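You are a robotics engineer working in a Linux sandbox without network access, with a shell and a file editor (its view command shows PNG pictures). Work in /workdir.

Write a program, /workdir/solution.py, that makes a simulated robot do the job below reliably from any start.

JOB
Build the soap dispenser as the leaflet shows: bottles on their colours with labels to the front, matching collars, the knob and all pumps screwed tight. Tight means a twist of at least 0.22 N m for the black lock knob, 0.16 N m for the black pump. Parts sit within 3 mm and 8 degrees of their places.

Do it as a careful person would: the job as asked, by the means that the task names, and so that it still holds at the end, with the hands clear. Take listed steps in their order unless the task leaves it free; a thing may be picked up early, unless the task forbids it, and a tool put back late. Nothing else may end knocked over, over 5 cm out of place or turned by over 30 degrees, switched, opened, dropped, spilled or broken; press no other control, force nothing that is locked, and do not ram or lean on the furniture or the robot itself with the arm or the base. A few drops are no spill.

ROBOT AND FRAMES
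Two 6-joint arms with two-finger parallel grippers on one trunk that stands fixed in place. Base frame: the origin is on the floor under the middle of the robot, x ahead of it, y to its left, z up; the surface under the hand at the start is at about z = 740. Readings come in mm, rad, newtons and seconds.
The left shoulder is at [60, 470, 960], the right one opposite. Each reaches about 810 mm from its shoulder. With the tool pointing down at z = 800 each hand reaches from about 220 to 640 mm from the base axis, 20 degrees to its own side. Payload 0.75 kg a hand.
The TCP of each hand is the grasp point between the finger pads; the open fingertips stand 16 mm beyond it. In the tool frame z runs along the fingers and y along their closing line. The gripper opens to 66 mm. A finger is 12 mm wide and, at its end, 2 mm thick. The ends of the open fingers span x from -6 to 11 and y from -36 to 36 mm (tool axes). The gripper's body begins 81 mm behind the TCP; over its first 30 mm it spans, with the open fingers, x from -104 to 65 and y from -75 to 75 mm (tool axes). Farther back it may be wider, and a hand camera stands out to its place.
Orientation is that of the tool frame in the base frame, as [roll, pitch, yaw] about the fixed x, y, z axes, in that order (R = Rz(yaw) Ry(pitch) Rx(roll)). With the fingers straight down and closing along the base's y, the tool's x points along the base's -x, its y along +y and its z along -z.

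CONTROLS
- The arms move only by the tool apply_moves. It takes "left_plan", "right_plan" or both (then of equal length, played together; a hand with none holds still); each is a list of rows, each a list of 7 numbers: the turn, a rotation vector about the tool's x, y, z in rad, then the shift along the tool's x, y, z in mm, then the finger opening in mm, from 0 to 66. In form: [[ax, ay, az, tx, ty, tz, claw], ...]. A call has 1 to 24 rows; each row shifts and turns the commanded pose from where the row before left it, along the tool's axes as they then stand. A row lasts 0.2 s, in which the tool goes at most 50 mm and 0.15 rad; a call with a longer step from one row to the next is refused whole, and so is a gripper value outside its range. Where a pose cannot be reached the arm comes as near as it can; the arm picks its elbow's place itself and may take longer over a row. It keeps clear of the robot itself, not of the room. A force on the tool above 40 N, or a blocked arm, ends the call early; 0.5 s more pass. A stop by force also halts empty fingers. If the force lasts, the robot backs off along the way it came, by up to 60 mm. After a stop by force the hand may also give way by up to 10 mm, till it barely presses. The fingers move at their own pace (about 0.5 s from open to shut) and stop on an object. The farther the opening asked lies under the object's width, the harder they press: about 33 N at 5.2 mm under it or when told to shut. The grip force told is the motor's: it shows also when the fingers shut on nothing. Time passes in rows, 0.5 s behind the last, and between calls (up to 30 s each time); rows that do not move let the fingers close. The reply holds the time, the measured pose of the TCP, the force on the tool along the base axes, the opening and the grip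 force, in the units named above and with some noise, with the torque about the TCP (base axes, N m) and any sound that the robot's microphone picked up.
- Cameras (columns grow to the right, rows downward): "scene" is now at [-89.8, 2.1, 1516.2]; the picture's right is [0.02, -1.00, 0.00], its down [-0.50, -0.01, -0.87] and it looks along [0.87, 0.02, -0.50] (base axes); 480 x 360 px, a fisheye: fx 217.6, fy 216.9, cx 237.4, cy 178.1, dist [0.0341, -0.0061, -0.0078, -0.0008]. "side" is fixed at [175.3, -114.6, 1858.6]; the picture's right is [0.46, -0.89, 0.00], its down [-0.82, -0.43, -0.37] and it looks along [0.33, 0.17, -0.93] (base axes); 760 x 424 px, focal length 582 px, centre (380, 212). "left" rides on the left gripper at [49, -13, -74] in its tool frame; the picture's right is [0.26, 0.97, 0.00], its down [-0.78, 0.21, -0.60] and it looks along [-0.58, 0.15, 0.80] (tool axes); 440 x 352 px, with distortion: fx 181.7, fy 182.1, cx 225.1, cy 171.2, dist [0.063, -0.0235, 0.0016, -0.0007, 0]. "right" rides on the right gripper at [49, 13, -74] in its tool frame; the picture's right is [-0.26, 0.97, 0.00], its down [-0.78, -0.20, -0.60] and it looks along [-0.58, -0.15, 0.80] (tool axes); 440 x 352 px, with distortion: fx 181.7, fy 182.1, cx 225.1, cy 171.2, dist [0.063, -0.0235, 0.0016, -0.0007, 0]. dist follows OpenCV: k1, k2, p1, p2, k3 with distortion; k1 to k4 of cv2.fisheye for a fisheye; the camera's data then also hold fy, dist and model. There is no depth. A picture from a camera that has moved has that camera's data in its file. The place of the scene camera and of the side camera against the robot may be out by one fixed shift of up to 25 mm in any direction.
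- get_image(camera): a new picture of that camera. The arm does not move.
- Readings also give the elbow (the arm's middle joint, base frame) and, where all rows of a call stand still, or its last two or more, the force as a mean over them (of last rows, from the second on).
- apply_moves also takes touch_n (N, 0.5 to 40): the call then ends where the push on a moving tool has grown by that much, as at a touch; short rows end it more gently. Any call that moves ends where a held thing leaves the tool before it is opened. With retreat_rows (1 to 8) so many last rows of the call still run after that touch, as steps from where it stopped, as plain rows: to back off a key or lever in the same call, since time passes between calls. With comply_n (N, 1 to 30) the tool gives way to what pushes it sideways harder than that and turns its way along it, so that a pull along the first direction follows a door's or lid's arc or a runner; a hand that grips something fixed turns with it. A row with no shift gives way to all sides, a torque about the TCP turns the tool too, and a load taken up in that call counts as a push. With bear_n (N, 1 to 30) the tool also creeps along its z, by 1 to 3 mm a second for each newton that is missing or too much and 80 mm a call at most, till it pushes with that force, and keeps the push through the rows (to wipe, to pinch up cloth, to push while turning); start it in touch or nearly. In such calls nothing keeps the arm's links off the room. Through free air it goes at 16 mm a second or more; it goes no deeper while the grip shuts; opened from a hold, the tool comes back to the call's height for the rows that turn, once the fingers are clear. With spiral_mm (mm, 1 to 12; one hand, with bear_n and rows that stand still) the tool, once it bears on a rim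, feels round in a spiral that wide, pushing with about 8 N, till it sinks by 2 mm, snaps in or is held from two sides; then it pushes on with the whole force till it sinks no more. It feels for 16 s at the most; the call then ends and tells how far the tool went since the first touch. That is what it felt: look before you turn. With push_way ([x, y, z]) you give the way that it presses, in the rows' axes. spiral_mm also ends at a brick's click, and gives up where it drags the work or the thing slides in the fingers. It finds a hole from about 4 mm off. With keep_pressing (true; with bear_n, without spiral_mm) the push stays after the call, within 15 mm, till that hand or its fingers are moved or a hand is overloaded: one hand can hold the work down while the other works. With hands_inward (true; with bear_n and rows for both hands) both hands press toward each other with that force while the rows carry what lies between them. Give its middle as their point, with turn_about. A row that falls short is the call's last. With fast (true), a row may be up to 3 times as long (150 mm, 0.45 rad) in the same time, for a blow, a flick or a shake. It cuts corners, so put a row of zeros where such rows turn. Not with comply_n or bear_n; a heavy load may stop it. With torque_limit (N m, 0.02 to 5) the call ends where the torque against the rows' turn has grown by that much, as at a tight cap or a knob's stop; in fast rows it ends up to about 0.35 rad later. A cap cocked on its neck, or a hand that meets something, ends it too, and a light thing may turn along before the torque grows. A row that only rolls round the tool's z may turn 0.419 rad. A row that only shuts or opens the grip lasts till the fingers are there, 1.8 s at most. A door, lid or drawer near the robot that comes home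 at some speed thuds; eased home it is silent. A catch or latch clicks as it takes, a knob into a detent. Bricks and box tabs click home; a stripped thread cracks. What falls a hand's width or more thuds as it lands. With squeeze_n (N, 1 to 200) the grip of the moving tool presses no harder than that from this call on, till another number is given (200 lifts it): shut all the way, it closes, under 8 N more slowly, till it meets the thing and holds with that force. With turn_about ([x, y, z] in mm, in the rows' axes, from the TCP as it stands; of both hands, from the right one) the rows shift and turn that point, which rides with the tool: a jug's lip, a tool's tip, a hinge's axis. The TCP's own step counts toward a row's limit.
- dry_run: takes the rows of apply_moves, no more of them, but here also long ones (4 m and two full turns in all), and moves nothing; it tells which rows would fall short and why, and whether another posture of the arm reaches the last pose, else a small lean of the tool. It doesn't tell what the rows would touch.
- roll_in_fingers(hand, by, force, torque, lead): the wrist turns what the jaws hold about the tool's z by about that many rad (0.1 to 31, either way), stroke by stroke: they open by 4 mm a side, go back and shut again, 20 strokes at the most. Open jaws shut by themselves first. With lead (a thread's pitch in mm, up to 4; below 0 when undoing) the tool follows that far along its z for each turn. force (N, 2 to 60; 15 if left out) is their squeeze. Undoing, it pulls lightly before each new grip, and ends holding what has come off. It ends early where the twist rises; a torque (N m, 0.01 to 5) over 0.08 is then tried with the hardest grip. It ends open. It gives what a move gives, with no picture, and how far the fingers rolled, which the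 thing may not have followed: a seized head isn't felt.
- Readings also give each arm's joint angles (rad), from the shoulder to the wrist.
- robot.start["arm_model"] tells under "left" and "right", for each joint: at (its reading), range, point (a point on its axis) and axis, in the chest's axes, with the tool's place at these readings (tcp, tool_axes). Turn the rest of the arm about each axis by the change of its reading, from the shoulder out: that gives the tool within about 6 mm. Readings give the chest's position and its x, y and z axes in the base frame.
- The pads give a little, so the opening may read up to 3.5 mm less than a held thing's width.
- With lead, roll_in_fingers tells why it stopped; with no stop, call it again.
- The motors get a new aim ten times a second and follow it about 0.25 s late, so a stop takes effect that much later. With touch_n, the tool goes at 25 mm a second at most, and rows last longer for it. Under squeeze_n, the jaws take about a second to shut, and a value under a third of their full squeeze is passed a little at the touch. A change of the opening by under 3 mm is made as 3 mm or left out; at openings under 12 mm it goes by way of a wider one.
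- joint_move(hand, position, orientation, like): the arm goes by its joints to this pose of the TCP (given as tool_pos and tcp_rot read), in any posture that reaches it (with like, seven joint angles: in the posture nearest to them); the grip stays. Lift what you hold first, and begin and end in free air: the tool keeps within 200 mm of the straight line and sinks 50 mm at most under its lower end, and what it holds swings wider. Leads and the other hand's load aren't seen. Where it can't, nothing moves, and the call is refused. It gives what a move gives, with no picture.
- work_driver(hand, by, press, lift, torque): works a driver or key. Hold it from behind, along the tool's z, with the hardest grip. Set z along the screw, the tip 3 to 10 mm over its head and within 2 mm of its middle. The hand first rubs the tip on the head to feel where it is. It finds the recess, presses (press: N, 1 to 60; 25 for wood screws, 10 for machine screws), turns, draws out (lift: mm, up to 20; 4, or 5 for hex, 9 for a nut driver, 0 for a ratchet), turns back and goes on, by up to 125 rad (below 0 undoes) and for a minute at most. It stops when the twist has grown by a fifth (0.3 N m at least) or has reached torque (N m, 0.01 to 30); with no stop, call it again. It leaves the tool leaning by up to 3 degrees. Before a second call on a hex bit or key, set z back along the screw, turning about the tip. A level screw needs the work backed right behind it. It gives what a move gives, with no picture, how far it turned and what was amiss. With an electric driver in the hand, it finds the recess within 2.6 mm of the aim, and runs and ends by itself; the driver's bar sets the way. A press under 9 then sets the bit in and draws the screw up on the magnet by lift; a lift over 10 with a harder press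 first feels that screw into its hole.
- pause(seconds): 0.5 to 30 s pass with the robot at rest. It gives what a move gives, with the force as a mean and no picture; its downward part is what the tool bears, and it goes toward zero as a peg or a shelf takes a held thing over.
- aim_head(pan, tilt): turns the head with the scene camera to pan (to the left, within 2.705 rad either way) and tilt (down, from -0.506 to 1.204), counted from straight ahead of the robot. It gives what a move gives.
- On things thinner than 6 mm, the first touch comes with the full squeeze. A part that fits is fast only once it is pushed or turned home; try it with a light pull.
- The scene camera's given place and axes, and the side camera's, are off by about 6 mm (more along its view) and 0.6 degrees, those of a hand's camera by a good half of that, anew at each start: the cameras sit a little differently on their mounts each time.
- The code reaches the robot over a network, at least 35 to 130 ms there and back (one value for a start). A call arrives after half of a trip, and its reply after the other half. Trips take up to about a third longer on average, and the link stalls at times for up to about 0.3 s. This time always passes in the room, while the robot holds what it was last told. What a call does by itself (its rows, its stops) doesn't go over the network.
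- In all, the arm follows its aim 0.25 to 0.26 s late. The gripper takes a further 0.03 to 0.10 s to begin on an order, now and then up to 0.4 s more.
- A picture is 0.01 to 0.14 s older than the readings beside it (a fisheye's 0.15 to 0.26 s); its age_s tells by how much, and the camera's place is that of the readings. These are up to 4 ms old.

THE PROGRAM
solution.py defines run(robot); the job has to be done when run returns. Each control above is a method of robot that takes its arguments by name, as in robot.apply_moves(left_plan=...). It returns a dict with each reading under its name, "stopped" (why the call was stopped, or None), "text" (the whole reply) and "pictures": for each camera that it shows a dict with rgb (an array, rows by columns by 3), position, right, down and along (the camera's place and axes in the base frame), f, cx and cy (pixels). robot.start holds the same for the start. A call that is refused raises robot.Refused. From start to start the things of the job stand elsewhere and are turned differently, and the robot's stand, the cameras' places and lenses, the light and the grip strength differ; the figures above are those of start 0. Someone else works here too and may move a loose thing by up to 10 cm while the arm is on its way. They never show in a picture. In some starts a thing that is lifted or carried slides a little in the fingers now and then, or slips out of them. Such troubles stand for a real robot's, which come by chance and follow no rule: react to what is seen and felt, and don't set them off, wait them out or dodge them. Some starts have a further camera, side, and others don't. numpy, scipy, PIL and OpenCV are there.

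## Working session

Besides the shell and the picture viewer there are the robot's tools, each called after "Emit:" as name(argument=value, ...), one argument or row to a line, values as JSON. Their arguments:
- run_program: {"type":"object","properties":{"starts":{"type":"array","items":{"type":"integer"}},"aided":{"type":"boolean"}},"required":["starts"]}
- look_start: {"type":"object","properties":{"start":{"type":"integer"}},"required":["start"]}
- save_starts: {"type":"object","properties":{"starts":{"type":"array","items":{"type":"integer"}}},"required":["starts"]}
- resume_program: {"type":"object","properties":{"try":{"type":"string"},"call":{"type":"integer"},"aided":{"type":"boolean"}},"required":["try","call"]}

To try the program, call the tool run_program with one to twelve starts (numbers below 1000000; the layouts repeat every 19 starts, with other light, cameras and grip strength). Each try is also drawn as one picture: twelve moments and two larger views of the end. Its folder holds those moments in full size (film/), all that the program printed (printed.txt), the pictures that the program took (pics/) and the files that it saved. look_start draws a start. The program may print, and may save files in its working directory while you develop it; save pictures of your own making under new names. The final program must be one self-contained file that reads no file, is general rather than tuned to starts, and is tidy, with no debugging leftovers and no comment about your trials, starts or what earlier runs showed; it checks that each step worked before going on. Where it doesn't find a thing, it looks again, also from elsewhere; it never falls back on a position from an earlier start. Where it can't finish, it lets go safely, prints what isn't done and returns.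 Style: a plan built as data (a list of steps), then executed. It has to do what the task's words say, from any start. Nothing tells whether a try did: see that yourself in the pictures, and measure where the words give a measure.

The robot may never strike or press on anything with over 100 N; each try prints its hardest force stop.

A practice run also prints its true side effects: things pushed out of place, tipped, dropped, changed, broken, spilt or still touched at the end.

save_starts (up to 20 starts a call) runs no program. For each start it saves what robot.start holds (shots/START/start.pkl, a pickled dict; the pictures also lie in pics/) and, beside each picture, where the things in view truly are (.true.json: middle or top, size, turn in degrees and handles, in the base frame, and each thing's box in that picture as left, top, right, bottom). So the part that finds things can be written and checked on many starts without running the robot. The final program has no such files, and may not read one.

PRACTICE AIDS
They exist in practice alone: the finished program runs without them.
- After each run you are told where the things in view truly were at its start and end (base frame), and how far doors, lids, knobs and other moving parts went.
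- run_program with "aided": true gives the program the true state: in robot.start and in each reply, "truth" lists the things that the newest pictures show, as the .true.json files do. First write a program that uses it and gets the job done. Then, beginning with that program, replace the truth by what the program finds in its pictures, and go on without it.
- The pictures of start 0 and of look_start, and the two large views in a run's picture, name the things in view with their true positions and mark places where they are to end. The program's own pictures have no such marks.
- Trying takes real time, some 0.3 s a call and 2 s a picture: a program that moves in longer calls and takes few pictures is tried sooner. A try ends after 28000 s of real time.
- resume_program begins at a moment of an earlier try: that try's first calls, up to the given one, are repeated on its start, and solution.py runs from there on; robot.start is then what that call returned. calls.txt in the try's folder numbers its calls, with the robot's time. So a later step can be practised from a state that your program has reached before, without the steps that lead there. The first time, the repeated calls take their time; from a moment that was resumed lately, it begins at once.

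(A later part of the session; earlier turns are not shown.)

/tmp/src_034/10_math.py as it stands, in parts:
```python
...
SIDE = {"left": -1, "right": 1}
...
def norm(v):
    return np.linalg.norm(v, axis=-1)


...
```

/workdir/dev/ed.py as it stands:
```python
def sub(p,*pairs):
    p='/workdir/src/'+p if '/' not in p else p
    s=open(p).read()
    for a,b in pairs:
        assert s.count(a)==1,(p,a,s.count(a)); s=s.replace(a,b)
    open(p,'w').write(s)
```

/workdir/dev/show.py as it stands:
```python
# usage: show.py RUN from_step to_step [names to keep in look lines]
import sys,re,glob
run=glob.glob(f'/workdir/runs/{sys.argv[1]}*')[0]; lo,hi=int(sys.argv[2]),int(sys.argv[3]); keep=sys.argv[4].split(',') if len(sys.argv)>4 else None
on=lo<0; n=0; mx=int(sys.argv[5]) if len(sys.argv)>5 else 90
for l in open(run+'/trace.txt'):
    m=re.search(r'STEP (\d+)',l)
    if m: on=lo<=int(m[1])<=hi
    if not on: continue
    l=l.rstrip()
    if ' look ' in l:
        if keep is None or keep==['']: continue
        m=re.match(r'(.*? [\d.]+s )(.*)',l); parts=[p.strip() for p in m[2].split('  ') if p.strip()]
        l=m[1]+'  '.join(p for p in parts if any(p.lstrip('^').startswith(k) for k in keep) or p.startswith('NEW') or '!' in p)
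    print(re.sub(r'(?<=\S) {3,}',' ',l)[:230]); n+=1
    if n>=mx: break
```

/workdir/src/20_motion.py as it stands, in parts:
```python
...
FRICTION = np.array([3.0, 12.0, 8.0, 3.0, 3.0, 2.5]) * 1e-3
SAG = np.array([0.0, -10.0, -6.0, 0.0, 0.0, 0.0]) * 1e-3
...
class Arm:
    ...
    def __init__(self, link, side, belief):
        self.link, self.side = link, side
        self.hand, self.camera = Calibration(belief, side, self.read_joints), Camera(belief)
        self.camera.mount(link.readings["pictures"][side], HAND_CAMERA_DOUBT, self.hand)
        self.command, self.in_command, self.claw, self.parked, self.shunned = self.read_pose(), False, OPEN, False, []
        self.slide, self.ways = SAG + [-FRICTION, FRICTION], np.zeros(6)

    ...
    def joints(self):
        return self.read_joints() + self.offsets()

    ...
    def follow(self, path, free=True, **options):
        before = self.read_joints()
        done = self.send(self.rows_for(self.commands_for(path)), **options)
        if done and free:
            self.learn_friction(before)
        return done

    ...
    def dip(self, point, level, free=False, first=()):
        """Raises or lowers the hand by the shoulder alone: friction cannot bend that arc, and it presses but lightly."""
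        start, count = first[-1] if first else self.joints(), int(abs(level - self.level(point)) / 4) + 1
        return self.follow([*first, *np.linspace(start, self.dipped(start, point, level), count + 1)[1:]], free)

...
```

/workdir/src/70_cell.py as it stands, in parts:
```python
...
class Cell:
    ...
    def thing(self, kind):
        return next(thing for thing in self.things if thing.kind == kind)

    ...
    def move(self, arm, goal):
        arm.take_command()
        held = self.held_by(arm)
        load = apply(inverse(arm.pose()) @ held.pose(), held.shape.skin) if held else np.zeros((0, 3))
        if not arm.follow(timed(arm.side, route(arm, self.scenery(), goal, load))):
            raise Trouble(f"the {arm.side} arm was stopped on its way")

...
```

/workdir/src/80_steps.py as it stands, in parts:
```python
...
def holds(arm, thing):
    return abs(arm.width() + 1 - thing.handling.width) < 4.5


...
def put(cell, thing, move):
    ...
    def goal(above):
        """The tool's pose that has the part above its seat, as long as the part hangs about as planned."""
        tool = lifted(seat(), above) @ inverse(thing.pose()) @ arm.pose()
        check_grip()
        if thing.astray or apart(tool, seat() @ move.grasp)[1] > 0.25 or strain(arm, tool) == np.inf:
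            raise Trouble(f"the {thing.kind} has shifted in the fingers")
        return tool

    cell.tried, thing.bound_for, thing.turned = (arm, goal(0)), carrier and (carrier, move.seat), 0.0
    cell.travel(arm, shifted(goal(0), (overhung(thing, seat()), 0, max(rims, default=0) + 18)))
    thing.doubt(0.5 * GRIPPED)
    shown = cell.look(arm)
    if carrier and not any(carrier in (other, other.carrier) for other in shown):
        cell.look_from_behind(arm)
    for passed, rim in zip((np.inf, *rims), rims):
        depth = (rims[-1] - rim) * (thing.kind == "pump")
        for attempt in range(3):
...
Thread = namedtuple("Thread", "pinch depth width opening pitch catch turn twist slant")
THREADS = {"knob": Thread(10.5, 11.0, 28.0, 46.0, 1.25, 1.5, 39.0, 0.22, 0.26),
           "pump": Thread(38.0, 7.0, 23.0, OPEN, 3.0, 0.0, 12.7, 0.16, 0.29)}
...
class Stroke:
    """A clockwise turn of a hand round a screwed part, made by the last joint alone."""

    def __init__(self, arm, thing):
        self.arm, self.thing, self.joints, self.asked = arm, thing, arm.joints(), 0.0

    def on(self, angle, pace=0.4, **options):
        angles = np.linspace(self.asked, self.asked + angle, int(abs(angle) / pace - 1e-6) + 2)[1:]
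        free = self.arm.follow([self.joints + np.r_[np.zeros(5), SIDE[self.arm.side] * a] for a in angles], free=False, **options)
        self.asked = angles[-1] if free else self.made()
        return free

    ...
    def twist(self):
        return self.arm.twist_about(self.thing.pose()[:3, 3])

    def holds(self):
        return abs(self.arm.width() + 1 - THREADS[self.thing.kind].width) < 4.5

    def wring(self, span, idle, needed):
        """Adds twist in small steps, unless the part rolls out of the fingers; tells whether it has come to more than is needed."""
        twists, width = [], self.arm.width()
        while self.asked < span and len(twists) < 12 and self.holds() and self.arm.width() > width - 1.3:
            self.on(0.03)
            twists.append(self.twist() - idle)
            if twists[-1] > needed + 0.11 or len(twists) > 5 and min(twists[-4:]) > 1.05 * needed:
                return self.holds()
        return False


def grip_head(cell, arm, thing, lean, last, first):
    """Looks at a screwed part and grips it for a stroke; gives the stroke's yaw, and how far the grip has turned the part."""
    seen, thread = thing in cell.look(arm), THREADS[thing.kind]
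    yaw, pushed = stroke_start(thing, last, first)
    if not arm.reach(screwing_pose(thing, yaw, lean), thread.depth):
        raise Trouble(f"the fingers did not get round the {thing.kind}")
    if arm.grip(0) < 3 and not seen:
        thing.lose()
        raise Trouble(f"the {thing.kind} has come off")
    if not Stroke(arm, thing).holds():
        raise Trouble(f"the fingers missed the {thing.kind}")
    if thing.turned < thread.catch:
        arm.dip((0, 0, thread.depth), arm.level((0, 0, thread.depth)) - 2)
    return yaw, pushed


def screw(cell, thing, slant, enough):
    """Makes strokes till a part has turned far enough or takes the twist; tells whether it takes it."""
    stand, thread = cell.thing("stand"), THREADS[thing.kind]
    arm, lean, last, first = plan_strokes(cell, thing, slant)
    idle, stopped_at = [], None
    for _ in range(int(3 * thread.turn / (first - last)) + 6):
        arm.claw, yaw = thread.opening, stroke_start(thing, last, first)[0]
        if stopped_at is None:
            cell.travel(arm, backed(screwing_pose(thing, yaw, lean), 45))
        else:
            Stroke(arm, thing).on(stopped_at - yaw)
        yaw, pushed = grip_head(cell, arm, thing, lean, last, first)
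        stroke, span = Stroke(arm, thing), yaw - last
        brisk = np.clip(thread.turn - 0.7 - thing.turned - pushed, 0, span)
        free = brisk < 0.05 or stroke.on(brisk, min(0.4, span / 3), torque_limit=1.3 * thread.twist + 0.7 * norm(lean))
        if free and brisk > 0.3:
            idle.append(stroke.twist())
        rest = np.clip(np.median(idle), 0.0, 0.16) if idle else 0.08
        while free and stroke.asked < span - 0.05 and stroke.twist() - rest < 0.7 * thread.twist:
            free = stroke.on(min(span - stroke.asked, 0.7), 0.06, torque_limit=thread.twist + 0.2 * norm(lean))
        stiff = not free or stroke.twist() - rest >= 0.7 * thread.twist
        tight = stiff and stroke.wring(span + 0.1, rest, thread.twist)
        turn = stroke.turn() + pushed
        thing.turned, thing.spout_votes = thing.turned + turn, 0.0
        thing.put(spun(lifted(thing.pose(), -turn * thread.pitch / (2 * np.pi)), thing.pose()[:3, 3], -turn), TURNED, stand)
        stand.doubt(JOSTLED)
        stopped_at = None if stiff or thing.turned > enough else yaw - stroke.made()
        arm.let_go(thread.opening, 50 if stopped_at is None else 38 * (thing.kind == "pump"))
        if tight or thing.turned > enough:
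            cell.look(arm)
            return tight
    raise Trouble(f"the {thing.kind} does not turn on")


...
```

```bash
cd /workdir; python3 dev/show.py 035_start131 10 12 "" 400 | grep " on \|>>\|TROUB\|grip \[1\] 0\|STEP" | awk '{n=substr($1,2)+0} (n>=1135 && n<=1180) || (n>=1300 && n<=1345)' | grep -v "True -\|True 0.03" | cut -c1-150; for r in runs/03[2-5]*; do grep -h " turned" $r/trace.txt 2>/dev/null| tail -1 | grep -o "[0-9]*\.[0-9]*" | tr '\n' ' '; echo -n "| "; done; echo; cat runs/03[2-5]*/trace.txt | grep -A1 "torque grew" | grep " on " | awk '{print $5,$6,$8}' | sort | awk '{printf "%s/%s ", $2,$3}'
```

```text
#1135 t1274 on [1] True 5.60 made 5.59 twist 0.06 lead -17 w 22.0 slant 0.08 F(-5,3,-7) M(-0.09,0.03,0.07)
#1145 t1287 grip [1] 0 -> 21.3 F(-2,2,2) grip 31.3
#1146 t1288 on [1] True 1.54 made 1.53 twist 0.04 lead -20 w 20.9 slant 0.12 F(-8,6,-6) M(-0.24,0.10,0.06)
#1147 t1291 >> tighten>on stopped in row 8 (left hand): the torque grew by the amount asked; the commanded pose is now the measured one
#1147 t1291 on [1] False 0.70 made 1.90 twist -0.08 lead 0 w 20.1 slant 0.17 F(-3,4,-3) M(-0.02,-0.07,-0.07)
#1172 t1319 grip [1] 0 -> 21.7 F(-0,-0,-0) grip 30.9
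#1173 t1322 on [1] True 0.70 made 0.69 twist 0.04 lead -14 w 21.7 slant -0.19 F(2,-1,-1) M(-0.13,-0.04,0.04)
#1174 t1325 on [1] True 0.70 made 1.39 twist 0.06 lead -14 w 21.3 slant -0.09 F(6,-5,4) M(-0.07,0.00,0.06)
#1175 t1328 on [1] True 0.70 made 2.09 twist 0.04 lead -15 w 20.9 slant 0.05 F(4,-4,-0) M(-0.26,0.24,0.01)
#1176 t1331 on [1] True 0.70 made 2.79 twist 0.10 lead -16 w 21.3 slant 0.17 F(1,-3,-0) M(0.10,0.55,0.09)
#1177 t1334 on [1] True 0.70 made 3.49 twist 0.02 lead -11 w 20.5 slant 0.19 F(1,-2,-1) M(-0.04,-0.01,0.01)
#1178 t1337 on [1] True 0.70 made 4.19 twist 0.04 lead -14 w 20.1 slant 0.14 F(-3,0,1) M(-0.12,0.16,0.04)
#1179 t1340 on [1] True 0.44 made 4.63 twist 0.08 lead -15 w 19.8 slant 0.07 F(10,-10,1) M(-0.02,0.18,0.03)
#1307 t1511 grip [1] 0 -> 21.7 F(-4,-7,0) grip 31.5
#1308 t1512 on [1] True 0.23 made 0.22 twist 0.02 lead 18 w 21.7 slant 0.26 F(8,9,4) M(-0.39,0.00,0.02)
#1317 t1525 grip [1] 0 -> 21.7 F(-1,-3,-0) grip 31.3
#1318 t1526 on [1] True 0.38 made 0.36 twist 0.04 lead 25 w 21.7 slant 0.27 F(-4,-4,1) M(-0.40,-0.18,0.05)
#1326 t1538 grip [1] 0 -> 22.0 F(-8,-8,0) grip 31.3
#1327 t1540 on [1] True 0.28 made 0.26 twist 0.02 lead 16 w 22.4 slant 0.27 F(4,4,2) M(-0.43,0.02,0.01)
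#1339 t1556 grip [1] 0 -> 44.5 F(3,7,-0) grip 30.9
#1339 t1556  TROUBLE the fingers missed the pump
| . 12.72 . 12.94 . 12.72 . 39.99 | . 13.1 . 12.67 . 13.21 . 46.24 | 25.0 | | | . 12.72 . 13.16 . 39.08 | 165.0 | . 12.74 . 13.1 . 12.74 . 38.24 | 15.0 | . 16.5 . 12.83 . 13.06 . 42.05 | . 13.93 . 16.21 . 12.8 . 42.4 | . 12.73 . 12.97 . 12.74 . 38.23 | | . 12.71 . 12.69 . 12.67 . 37.16 | . 18.5 . 13.17 . 16.56 . 40.72 | . 12.7 . 12.98 . 12.89 . 38.0 | . 12.73 . 12.73 . 12.98 . 38.26 | . 12.77 . 13.61 . 17.02 . 38.28 | . 12.7 . 12.66 . 16.28 . 39.1 | . 16.82 . 19.2 . 15.14 . 39.24 | . 23.55 . 18.57 . 15.49 . 48.09 | 
0.30/0.26 0.33/3.97 0.48/0.23 0.56/0.28 0.60/1.27 0.62/0.43 0.63/2.15 0.65/0.07 0.65/0.16 0.65/0.18 0.65/0.19 0.65/0.19 0.65/0.19 0.65/0.19 0.65/0.19 0.65/0.21 0.65/0.22 0.65/0.22 0.65/0.22 0.65/0.22 0.65/0.23 0.65/0.23 0.65/0.24 0.65/0.24 0.65/0.25 0.65/0.25 0.65/0.26 0.65/0.26 0.65/0.28 0.65/0.28 0.65/0.28 0.65/0.28 0.65/0.29 0.65/0.29 0.65/0.29 0.65/0.29 0.65/0.30 0.65/0.30 0.65/0.30 0.65/0.30 0.65/0.30 0.65/0.30 0.65/0.31 0.65/0.31 0.65/0.32 0.65/0.32 0.65/0.33 0.65/0.33 0.65/0.34 0.65/0.34 0.65/0.35 0.65/0.36 0.65/0.37 0.65/0.40 0.65/0.40 0.65/0.41 0.65/0.41 0.65/0.46 0.65/0.46 0.65/0.53 0.65/0.57 0.65/0.57 0.65/0.61 0.70/0.02 0.70/0.02 0.70/0.02 0.70/0.04 0.70/0.04 0.70/0.04 0.70/0.04 0.70/0.05 0.70/0.06 0.70/0.06 0.70/0.13 0.70/0.16 0.70/0.18 0.70/0.19 0.70/0.19 0.70/0.21 0.70/0.23 0.70/0.24 0.70/0.25 0.70/0.29 0.70/0.29 0.70/0.29 0.70/0.29 0.70/0.31 0.70/0.31 0.70/0.33 0.70/0.33 0.70/0.34 0.70/0.34 0.70/0.38 0.70/0.46 0.70/0.54 0.70/0.55 0.70/0.95 0.70/1.00 0.70/1.39 0.70/1.49 0.70/1.57 0.70/1.60 0.70/1.79 0.70/1.84 0.70/1.90 0.70/2.08 0.70/2.26 0.70/3.09 0.70/3.23 0.70/3.27 0.70/3.27 0.70/3.29 0.70/3.32 0.70/3.33 0.70/3.34 0.70/3.36 0.70/3.81 0.95/0.64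 1.20/0.86 1.20/0.91 2.33/1.18 2.40/1.67 4.43/4.36 4.43/4.39 4.72/4.42 4.75/4.68 
```

```bash
cd /workdir; cp -r src /tmp/src_035; cat src/40_belief.py | sed -n 60,132p; cd dev; python3 - <<'E'
from ed import sub
sub('80_steps.py',
('1.25, 1.5, 39.0, 0.22, 0.26)','1.25, 1.5, 37.2, 0.22, 0.26)'),
('''    """A clockwise turn of a hand round a screwed part, made by the last joint alone."""
''','''    """A clockwise turn of a hand round a screwed part, made by the last joint alone; shoulder and elbow yield to the thread."""
'''),
('''self.arm, self.thing, self.joints, self.asked = arm, thing, arm.joints(), 0.0
''','''self.arm, self.thing, self.joints, self.width, self.asked = arm, thing, arm.joints(), arm.width(), 0.0
'''),
('''        free = self.arm.follow([self.joints + np.r_[np.zeros(5), SIDE[self.arm.side] * a] for a in angles], free=False, **options)
''','''        start = np.r_[self.joints[0], self.arm.joints()[1:3], self.joints[3:]]
        free = self.arm.follow([start + np.r_[np.zeros(5), SIDE[self.arm.side] * a] for a in angles], free=False, **options)
'''),
('''    def holds(self):
        return abs(self.arm.width() + 1 - THREADS[self.thing.kind].width) < 4.5

    def wring(self, span, idle, needed):
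        """Adds twist in small steps, unless the part rolls out of the fingers; tells whether it has come to more than is needed."""
        twists, width = [], self.arm.width()
        while self.asked < span and len(twists) < 12 and self.holds() and self.arm.width() > width - 1.3:
            self.on(0.03)
            twists.append(self.twist() - idle)
            if twists[-1] > needed + 0.11 or len(twists) > 5 and min(twists[-4:]) > 1.05 * needed:
                return self.holds()
        return False
''','''    def holds(self):
        """Whether the part is between the fingers, and not rolling out of them."""
        width = THREADS[self.thing.kind].width - 1
        return abs(self.arm.width() - width) < 4.5 and self.arm.width() > min(self.width, width) - 1.5

    def wring(self, span, idle):
        """Adds twist in small steps; tells whether it has come to what is needed, with a margin that slipping fingers may lack."""
        twists, needed = [], THREADS[self.thing.kind].twist + max(0.0, 0.05 - 0.02 * self.thing.wrings)
        while self.asked < span and len(twists) < 12 and self.holds():
            self.on(0.03)
            twists.append(self.twist() - idle)
            if twists[-1] > needed + 0.07 or sum(twists[-3:]) > 3 * needed:
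                return True
        self.thing.wrings += sum(sorted(twists)[-3:]) > 2 * needed
        return False
'''),
('''    if thing.turned < thread.catch:
        arm.dip(''','''    if thing.turned < 0.5 * thread.turn:
        arm.dip('''),
('''    idle, stopped_at = [], None
''','''    stopped_at = None
'''),
('''            idle.append(stroke.twist())
        rest = np.clip(np.median(idle), 0.0, 0.16) if idle else 0.08
        while free and stroke.asked < span - 0.05 and stroke.twist() - rest < 0.7 * thread.twist:
            free = stroke.on(min(span - stroke.asked, 0.7), 0.06, torque_limit=thread.twist + 0.2 * norm(lean))
        stiff = not free or stroke.twist() - rest >= 0.7 * thread.twist
        tight = stiff and stroke.wring(span + 0.1, rest, thread.twist)
''','''            arm.idle_twists.append(stroke.twist())
        idle = np.clip(np.median(arm.idle_twists), 0.02, 0.16)
        while free and stroke.asked < span - 0.05 and stroke.holds() and stroke.twist() - idle < 0.65 * thread.twist:
            free = stroke.on(min(span - stroke.asked, 0.5), 0.06, torque_limit=0.8 * thread.twist + 0.15 * norm(lean))
        stiff = not free or not stroke.holds() or stroke.twist() - idle >= 0.65 * thread.twist
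        tight = stiff and stroke.wring(span + 0.1, idle)
'''),
('''cell.tried, thing.bound_for, thing.turned = (arm, goal(0)), carrier and (carrier, move.seat), 0.0''',
 '''cell.tried, thing.bound_for, thing.turned, thing.wrings = (arm, goal(0)), carrier and (carrier, move.seat), 0.0, 0'''),
)
sub('20_motion.py',('self.slide, self.ways = SAG + [-FRICTION, FRICTION], np.zeros(6)','self.slide, self.ways, self.idle_twists = SAG + [-FRICTION, FRICTION], np.zeros(6), [0.06]'))
E
```

```text
        self.posture = self.read_joints()

    def place(self):
        """The pose, and its twist for each correction."""
        pose, axes, points = arm_frames(self.side, self.read_joints() + self.offsets())
        twists = np.zeros((6, len(self.belief.state)))
        twists[:, self.lasting] = twists[:, self.passing] = np.c_[axes, np.cross(points, axes)].T
        return pose, twists


class Thing:
    """Something with a pose, carried by the table (None), another thing or an arm's calibration."""

    def __init__(self, belief, kind):
        self.belief, self.kind, self.shape, self.part = belief, kind, SHAPES.get(kind), belief.add(SURE)
        self.carrier, self.pivot, self.rest, self.known = None, np.eye(4), np.eye(4), False
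        self.slack, self.fixed, self.astray, self.fallen, self.bound_for = SURE, False, False, False, None
        self.label_votes, self.spout_votes, self.sightings, self.turned, self.handling = np.zeros(4), 0.0, 0, 0.0, None

    @property
    def held(self):
        return isinstance(self.carrier, Calibration)

    @property
    def found(self):
        return self.known and not self.astray

    @property
    def proven(self):
        return self.found and self.sightings > 1

    def put(self, pose, doubt, carrier=None):
        local = inverse(carrier.place()[0]) @ pose if carrier else pose
        self.pivot = frame(p=(0, 0, 0) if isinstance(carrier, Calibration) and self.shape else local[:3, 3])
        self.carrier, self.rest, self.known = carrier, inverse(self.pivot) @ local, True
        self.slack, self.astray = doubt, False
        self.belief.fade(self.part, 0.0, doubt)

    def lose(self):
        """Notes that the thing has fallen from where it was."""
        self.put(self.pose(), SURE)
        self.known, self.fixed, self.fallen = False, False, True

    def doubt(self, more):
        self.belief.fade(self.part, 1.0, more)

    def place(self):
        base, twists = self.carrier.place() if self.carrier else (np.eye(4), np.zeros((6, len(self.belief.state))))
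        moved = base @ self.pivot @ nudge(self.belief.state[self.part])
        axes = base[:3, :3].T
        twists[:, self.part] = np.r_[np.c_[axes, np.cross(moved[:3, 3], axes)], np.c_[0 * axes, axes]].T
        return moved @ self.rest, twists

    def pose(self):
        return self.place()[0]


def fixture(kind, pose):
    """A thing at a pose that is beyond doubt."""
    thing = Thing(Belief(), kind)
    thing.put(pose, SURE)
    return thing


class Camera(Thing):
    def __init__(self, belief):
        super().__init__(belief, "camera")
        self.greys, self.mounted, self.last_open_view = [], False, None

    def mount(self, picture, doubt, hand=None):
        axes = Rotation.from_matrix(np.transpose([picture[name] for name in ("right", "down", "along")])).as_matrix()
        self.put(frame(axes, picture["position"]), doubt, hand)
```

```bash
cd /workdir/dev; python3 - <<'E'
from ed import sub
sub('80_steps.py',('''sum(twists[-3:]) > 3 * needed:
                return True
''','''sum(twists[-3:]) > 3 * needed:
                return self.holds()
'''))
sub('40_belief.py',('''self.label_votes, self.spout_votes, self.sightings, self.turned, self.handling = np.zeros(4), 0.0, 0, 0.0, None''',
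'''self.label_votes, self.spout_votes, self.sightings = np.zeros(4), 0.0, 0
        self.handling, self.turned, self.wrings = None, 0.0, 0'''))
E
cd ..; cat dev/allfake.sh; grep -n "def tell" -A22 dev/snap.py | head -50; bash dev/mk.sh; (time bash dev/allfake.sh) 2>&1 | tail -25 | cut -c1-200
```

```text
cd /workdir/dev; timeout 400 python3 fake.py "${1:-list(range(19))}[::2]" > /tmp/a.txt 2>&1 & timeout 400 python3 fake.py "${1:-list(range(19))}[1::2]" > /tmp/b.txt 2>&1; wait; cat /tmp/a.txt /tmp/b.txt | grep -a -v "is built" | uniq -c | sed 's/Not done.*//; s/^ *1 //' | cut -c1-420
31:def tell(cell,seen,truth):
32-    out=[]
33-    for t,(m,n) in seen.items():
34-        e=error_of(t,truth) if truth else None; tilt=np.degrees(np.arccos(min(1,t.pose()[2,2])))
35-        s=f"{'^' if isinstance(t.carrier,Calibration) else ''}{short(t.kind)}{'!' if t.astray else ''} {m:.2f}/{n}"
36-        if e: s+=f" ({e[0][0]:.0f},{e[0][1]:.0f},{e[0][2]:.0f}|{e[1]:.0f}"+(f" t{tilt:.0f}:{e[2]['tilt']}" if max(tilt,e[2]['tilt'])>1.5 else '')+')'
37-        out.append(s)
38-    return '  '.join(out)
built
0 (2.2) (3.4) orbo:L4.8/0.0* orbo:L1.6/0.8 grbo:L3.8/0.0* grbo:L0.6/0.6 blbo:L0.4/0.4 pl:L6.8/0.0* pl:L0.5/0.4 kn:R1.3/0.5 [L lean 0.14 span 1.2] [L lean 0.14 span 5.6] orco:L5.5/0.0* orco:R2.2/0.4 gr
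2 blbo:R1.6/0.6 grbo:R0.2/0.2 orbo:L1.6/0.6 pl:R1.6/0.1 kn:R1.2/0.4 [R lean 0.00 span 5.6] [R lean 0.00 span 5.6] blco:R0.2/0.0 grco:L4.3/0.2* grco:R0.7/0.0 orco:R0.4/0.2 pu:R0.1/0.0 [R lean 0.00 span
4 blbo:L3.9/0.0* blbo:L0.7/0.6 grbo:L0.2/0.2 orbo:L0.1/0.0 pl:R6.4/-0.1h1 kn:R0.4/0.4 [R lean 0.07 span 5.4] [R lean 0.07 span 5.4] blco:L1.6/0.5 grco:L0.4/0.2 orco:L0.6/-0.3 pu:R1.2/0.5 [L lean 0.00 
6 (2.4) blbo:L2.7/0.8 grbo:L0.7/0.6 orbo:L3.7/0.2* orbo:L0.3/0.2 pl:R1.8/0.4 kn:R0.5/0.4 [R lean 0.21 span 0.7] [R lean 0.21 span 5.5] blco:R1.6/0.5 grco:L1.5/0.5 orco:L0.5/-0.3 pu:R1.6/0.7 [L lean 0.
8 (inf) (inf) pu:R1.0/1.0h1 pu:R1.0/1.0h1 (1.1) blbo:L3.2/0.8 grbo:L0.6/0.6 orbo:L0.2/0.2 pl:R3.0/0.0 kn:R0.5/0.0 [R lean 0.00 span 5.6] [R lean 0.00 span 5.6] blco:R3.3/0.5 grco:L1.5/0.5 orco:L0.5/-0
10 blbo:L1.1/0.6 grbo:L0.4/0.4 orbo:L0.0/0.0 pl:R1.2/0.3 kn:R0.5/0.4 [R lean 0.14 span 1.2] [R lean 0.14 span 5.5] blco:L2.3/0.5 grco:L0.7/0.4 orco:L0.1/0.0 pu:R1.3/0.5 [L lean 0.00 span 5.6] pu:R1.0/
12 (2.2) blbo:L2.4/0.8 grbo:L0.7/0.6 orbo:L0.2/0.2 pl:R2.3/0.5 kn:R0.6/0.5 [R lean 0.36 span 0.4] [R lean 0.36 span 1.2] blco:L4.6/0.2* blco:R0.8/0.0 grco:L2.2/0.4 orco:L0.4/0.2 pu:R1.8/0.7 [L lean 0.
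14 (1.9) blbo:L4.7/0.6* blbo:R0.9/0.2 grbo:L1.5/0.6 orbo:L0.4/0.4 pl:R1.6/0.5 kn:R0.6/0.5 [R lean 0.36 span 0.4] [R lean 0.36 span 1.2] blco:L4.6/0.2* blco:R0.9/0.2 grco:L1.8/0.5 orco:L0.6/0.4 pu:R1.6
16 blbo:L4.2/0.0* blbo:R0.9/0.2 grbo:R2.0/0.6 orbo:L1.3/0.4 pl:R0.9/0.2 kn:R0.3/0.2 [R lean 0.00 span 5.4] [R lean 0.00 span 5.4] blco:R1.3/0.4 grco:L2.8/0.5 orco:L0.6/0.4 pu:R1.2/0.5 [R lean 0.28 spa
18 (4.0) orbo:L4.5/0.0* orbo:R1.3/0.4 grbo:L4.6/0.0* grbo:L1.1/0.8 blbo:L4.0/0.2* blbo:L0.6/0.6 pl:L9.0/0.2* pl:R3.1/0.3h2 kn:R0.4/0.4 [R lean 0.21 span 0.7] [R lean 0.21 span 5.4] orco:L4.7/0.2* orco
1 (4.6) orbo:L4.0/0.0* orbo:R0.7/0.0 grbo:R3.0/0.6 blbo:L4.1/0.0* blbo:L0.9/0.6 pl:R0.8/0.1 kn:R0.4/0.2 [R lean 0.00 span 5.6] [R lean 0.00 span 5.6] orco:R1.3/0.5 grco:L4.3/0.2* grco:R0.7/0.0 blco:R0
3 (4.6) blbo:L4.1/0.0* blbo:R0.9/0.2 grbo:L1.9/0.8 orbo:L0.7/0.6 pl:R1.0/0.2 kn:R0.2/0.2 [R lean 0.00 span 5.6] [R lean 0.00 span 5.6] blco:L4.3/0.0* blco:R1.0/0.2 grco:L3.5/0.5 orco:L0.7/0.5 pu:R1.2/
5 (3.9) blbo:L1.2/0.8 grbo:L0.4/0.4 orbo:L0.2/0.2 pl:R1.3/0.3 kn:R0.5/0.4 [R lean 0.07 span 5.3] [R lean 0.07 span 5.3] blco:R2.1/0.5 grco:L1.4/0.4 orco:L0.5/0.2 pu:R1.4/0.5 [L lean 0.00 span 5.6] pu:
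7 blbo:L3.0/0.8 grbo:L3.8/0.0* grbo:L0.6/0.6 orbo:L0.4/0.4 pl:R1.3/0.4 kn:R0.4/0.4 [R lean 0.21 span 0.7] [R lean 0.21 span 5.6] blco:L5.1/-0.3* blco:R1.3/-0.3 grco:L2.3/0.5 orco:L0.6/0.4 pu:R1.5/0.7 
9 (3.1) orbo:L1.5/0.8 grbo:L2.6/0.6 blbo:L0.1/0.0 pl:R0.9/0.2 kn:R0.2/0.2 [R lean 0.00 span 5.6] [R lean 0.00 span 5.6] orco:L4.4/0.2* orco:R0.7/0.0 grco:L1.5/0.5 blco:L0.3/0.0 pu:R1.3/0.5 [L lean 0.0
11 (3.0) blbo:L3.9/0.0* blbo:R0.7/0.0 grbo:R2.5/0.8 orbo:L1.6/0.6 pl:R1.2/0.1 kn:R0.5/0.2 [R lean 0.00 span 5.6] [R lean 0.00 span 5.6] blco:R0.9/0.4 grco:L4.4/0.2* grco:R0.7/0.0 orco:L1.4/0.5 pu:R1.0
13 blbo:L4.3/0.0* blbo:R1.1/0.4 grbo:L1.4/0.6 orbo:L0.4/0.4 pl:R2.2/0.5 kn:R0.6/0.4 [R lean 0.28 span 0.5] [R lean 0.28 span 2.4] blco:L4.6/0.2* blco:R0.9/0.2 grco:L1.5/0.5 orco:L0.6/0.4 pu:R1.7/0.9h1
15 (6.5) orbo:L3.9/0.0* orbo:R0.7/0.0 grbo:L4.3/0.2* grbo:R0.9/0.2 blbo:L2.4/0.6 pl:R0.8/0.0 kn:R0.1/0.0 [R lean 0.00 span 5.6] [R lean 0.00 span 5.6] orco:L4.3/0.0* orco:R0.7/0.0 grco:L4.4/0.0* grco:
17 (3.5) blbo:L3.3/0.8 grbo:L0.7/0.6 orbo:L4.0/0.4* orbo:L0.4/0.4 pl:R6.1/0.6h3 kn:R1.1/0.7 [R lean 0.55 span 0.3] [R lean 0.55 span 0.7] blco:L5.2/-0.3* blco:R1.4/0.4 grco:L1.6/0.5 orco:L0.6/0.4 pu:R

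real	3m31.371s
user	6m15.504s
sys	0m7.809s
```

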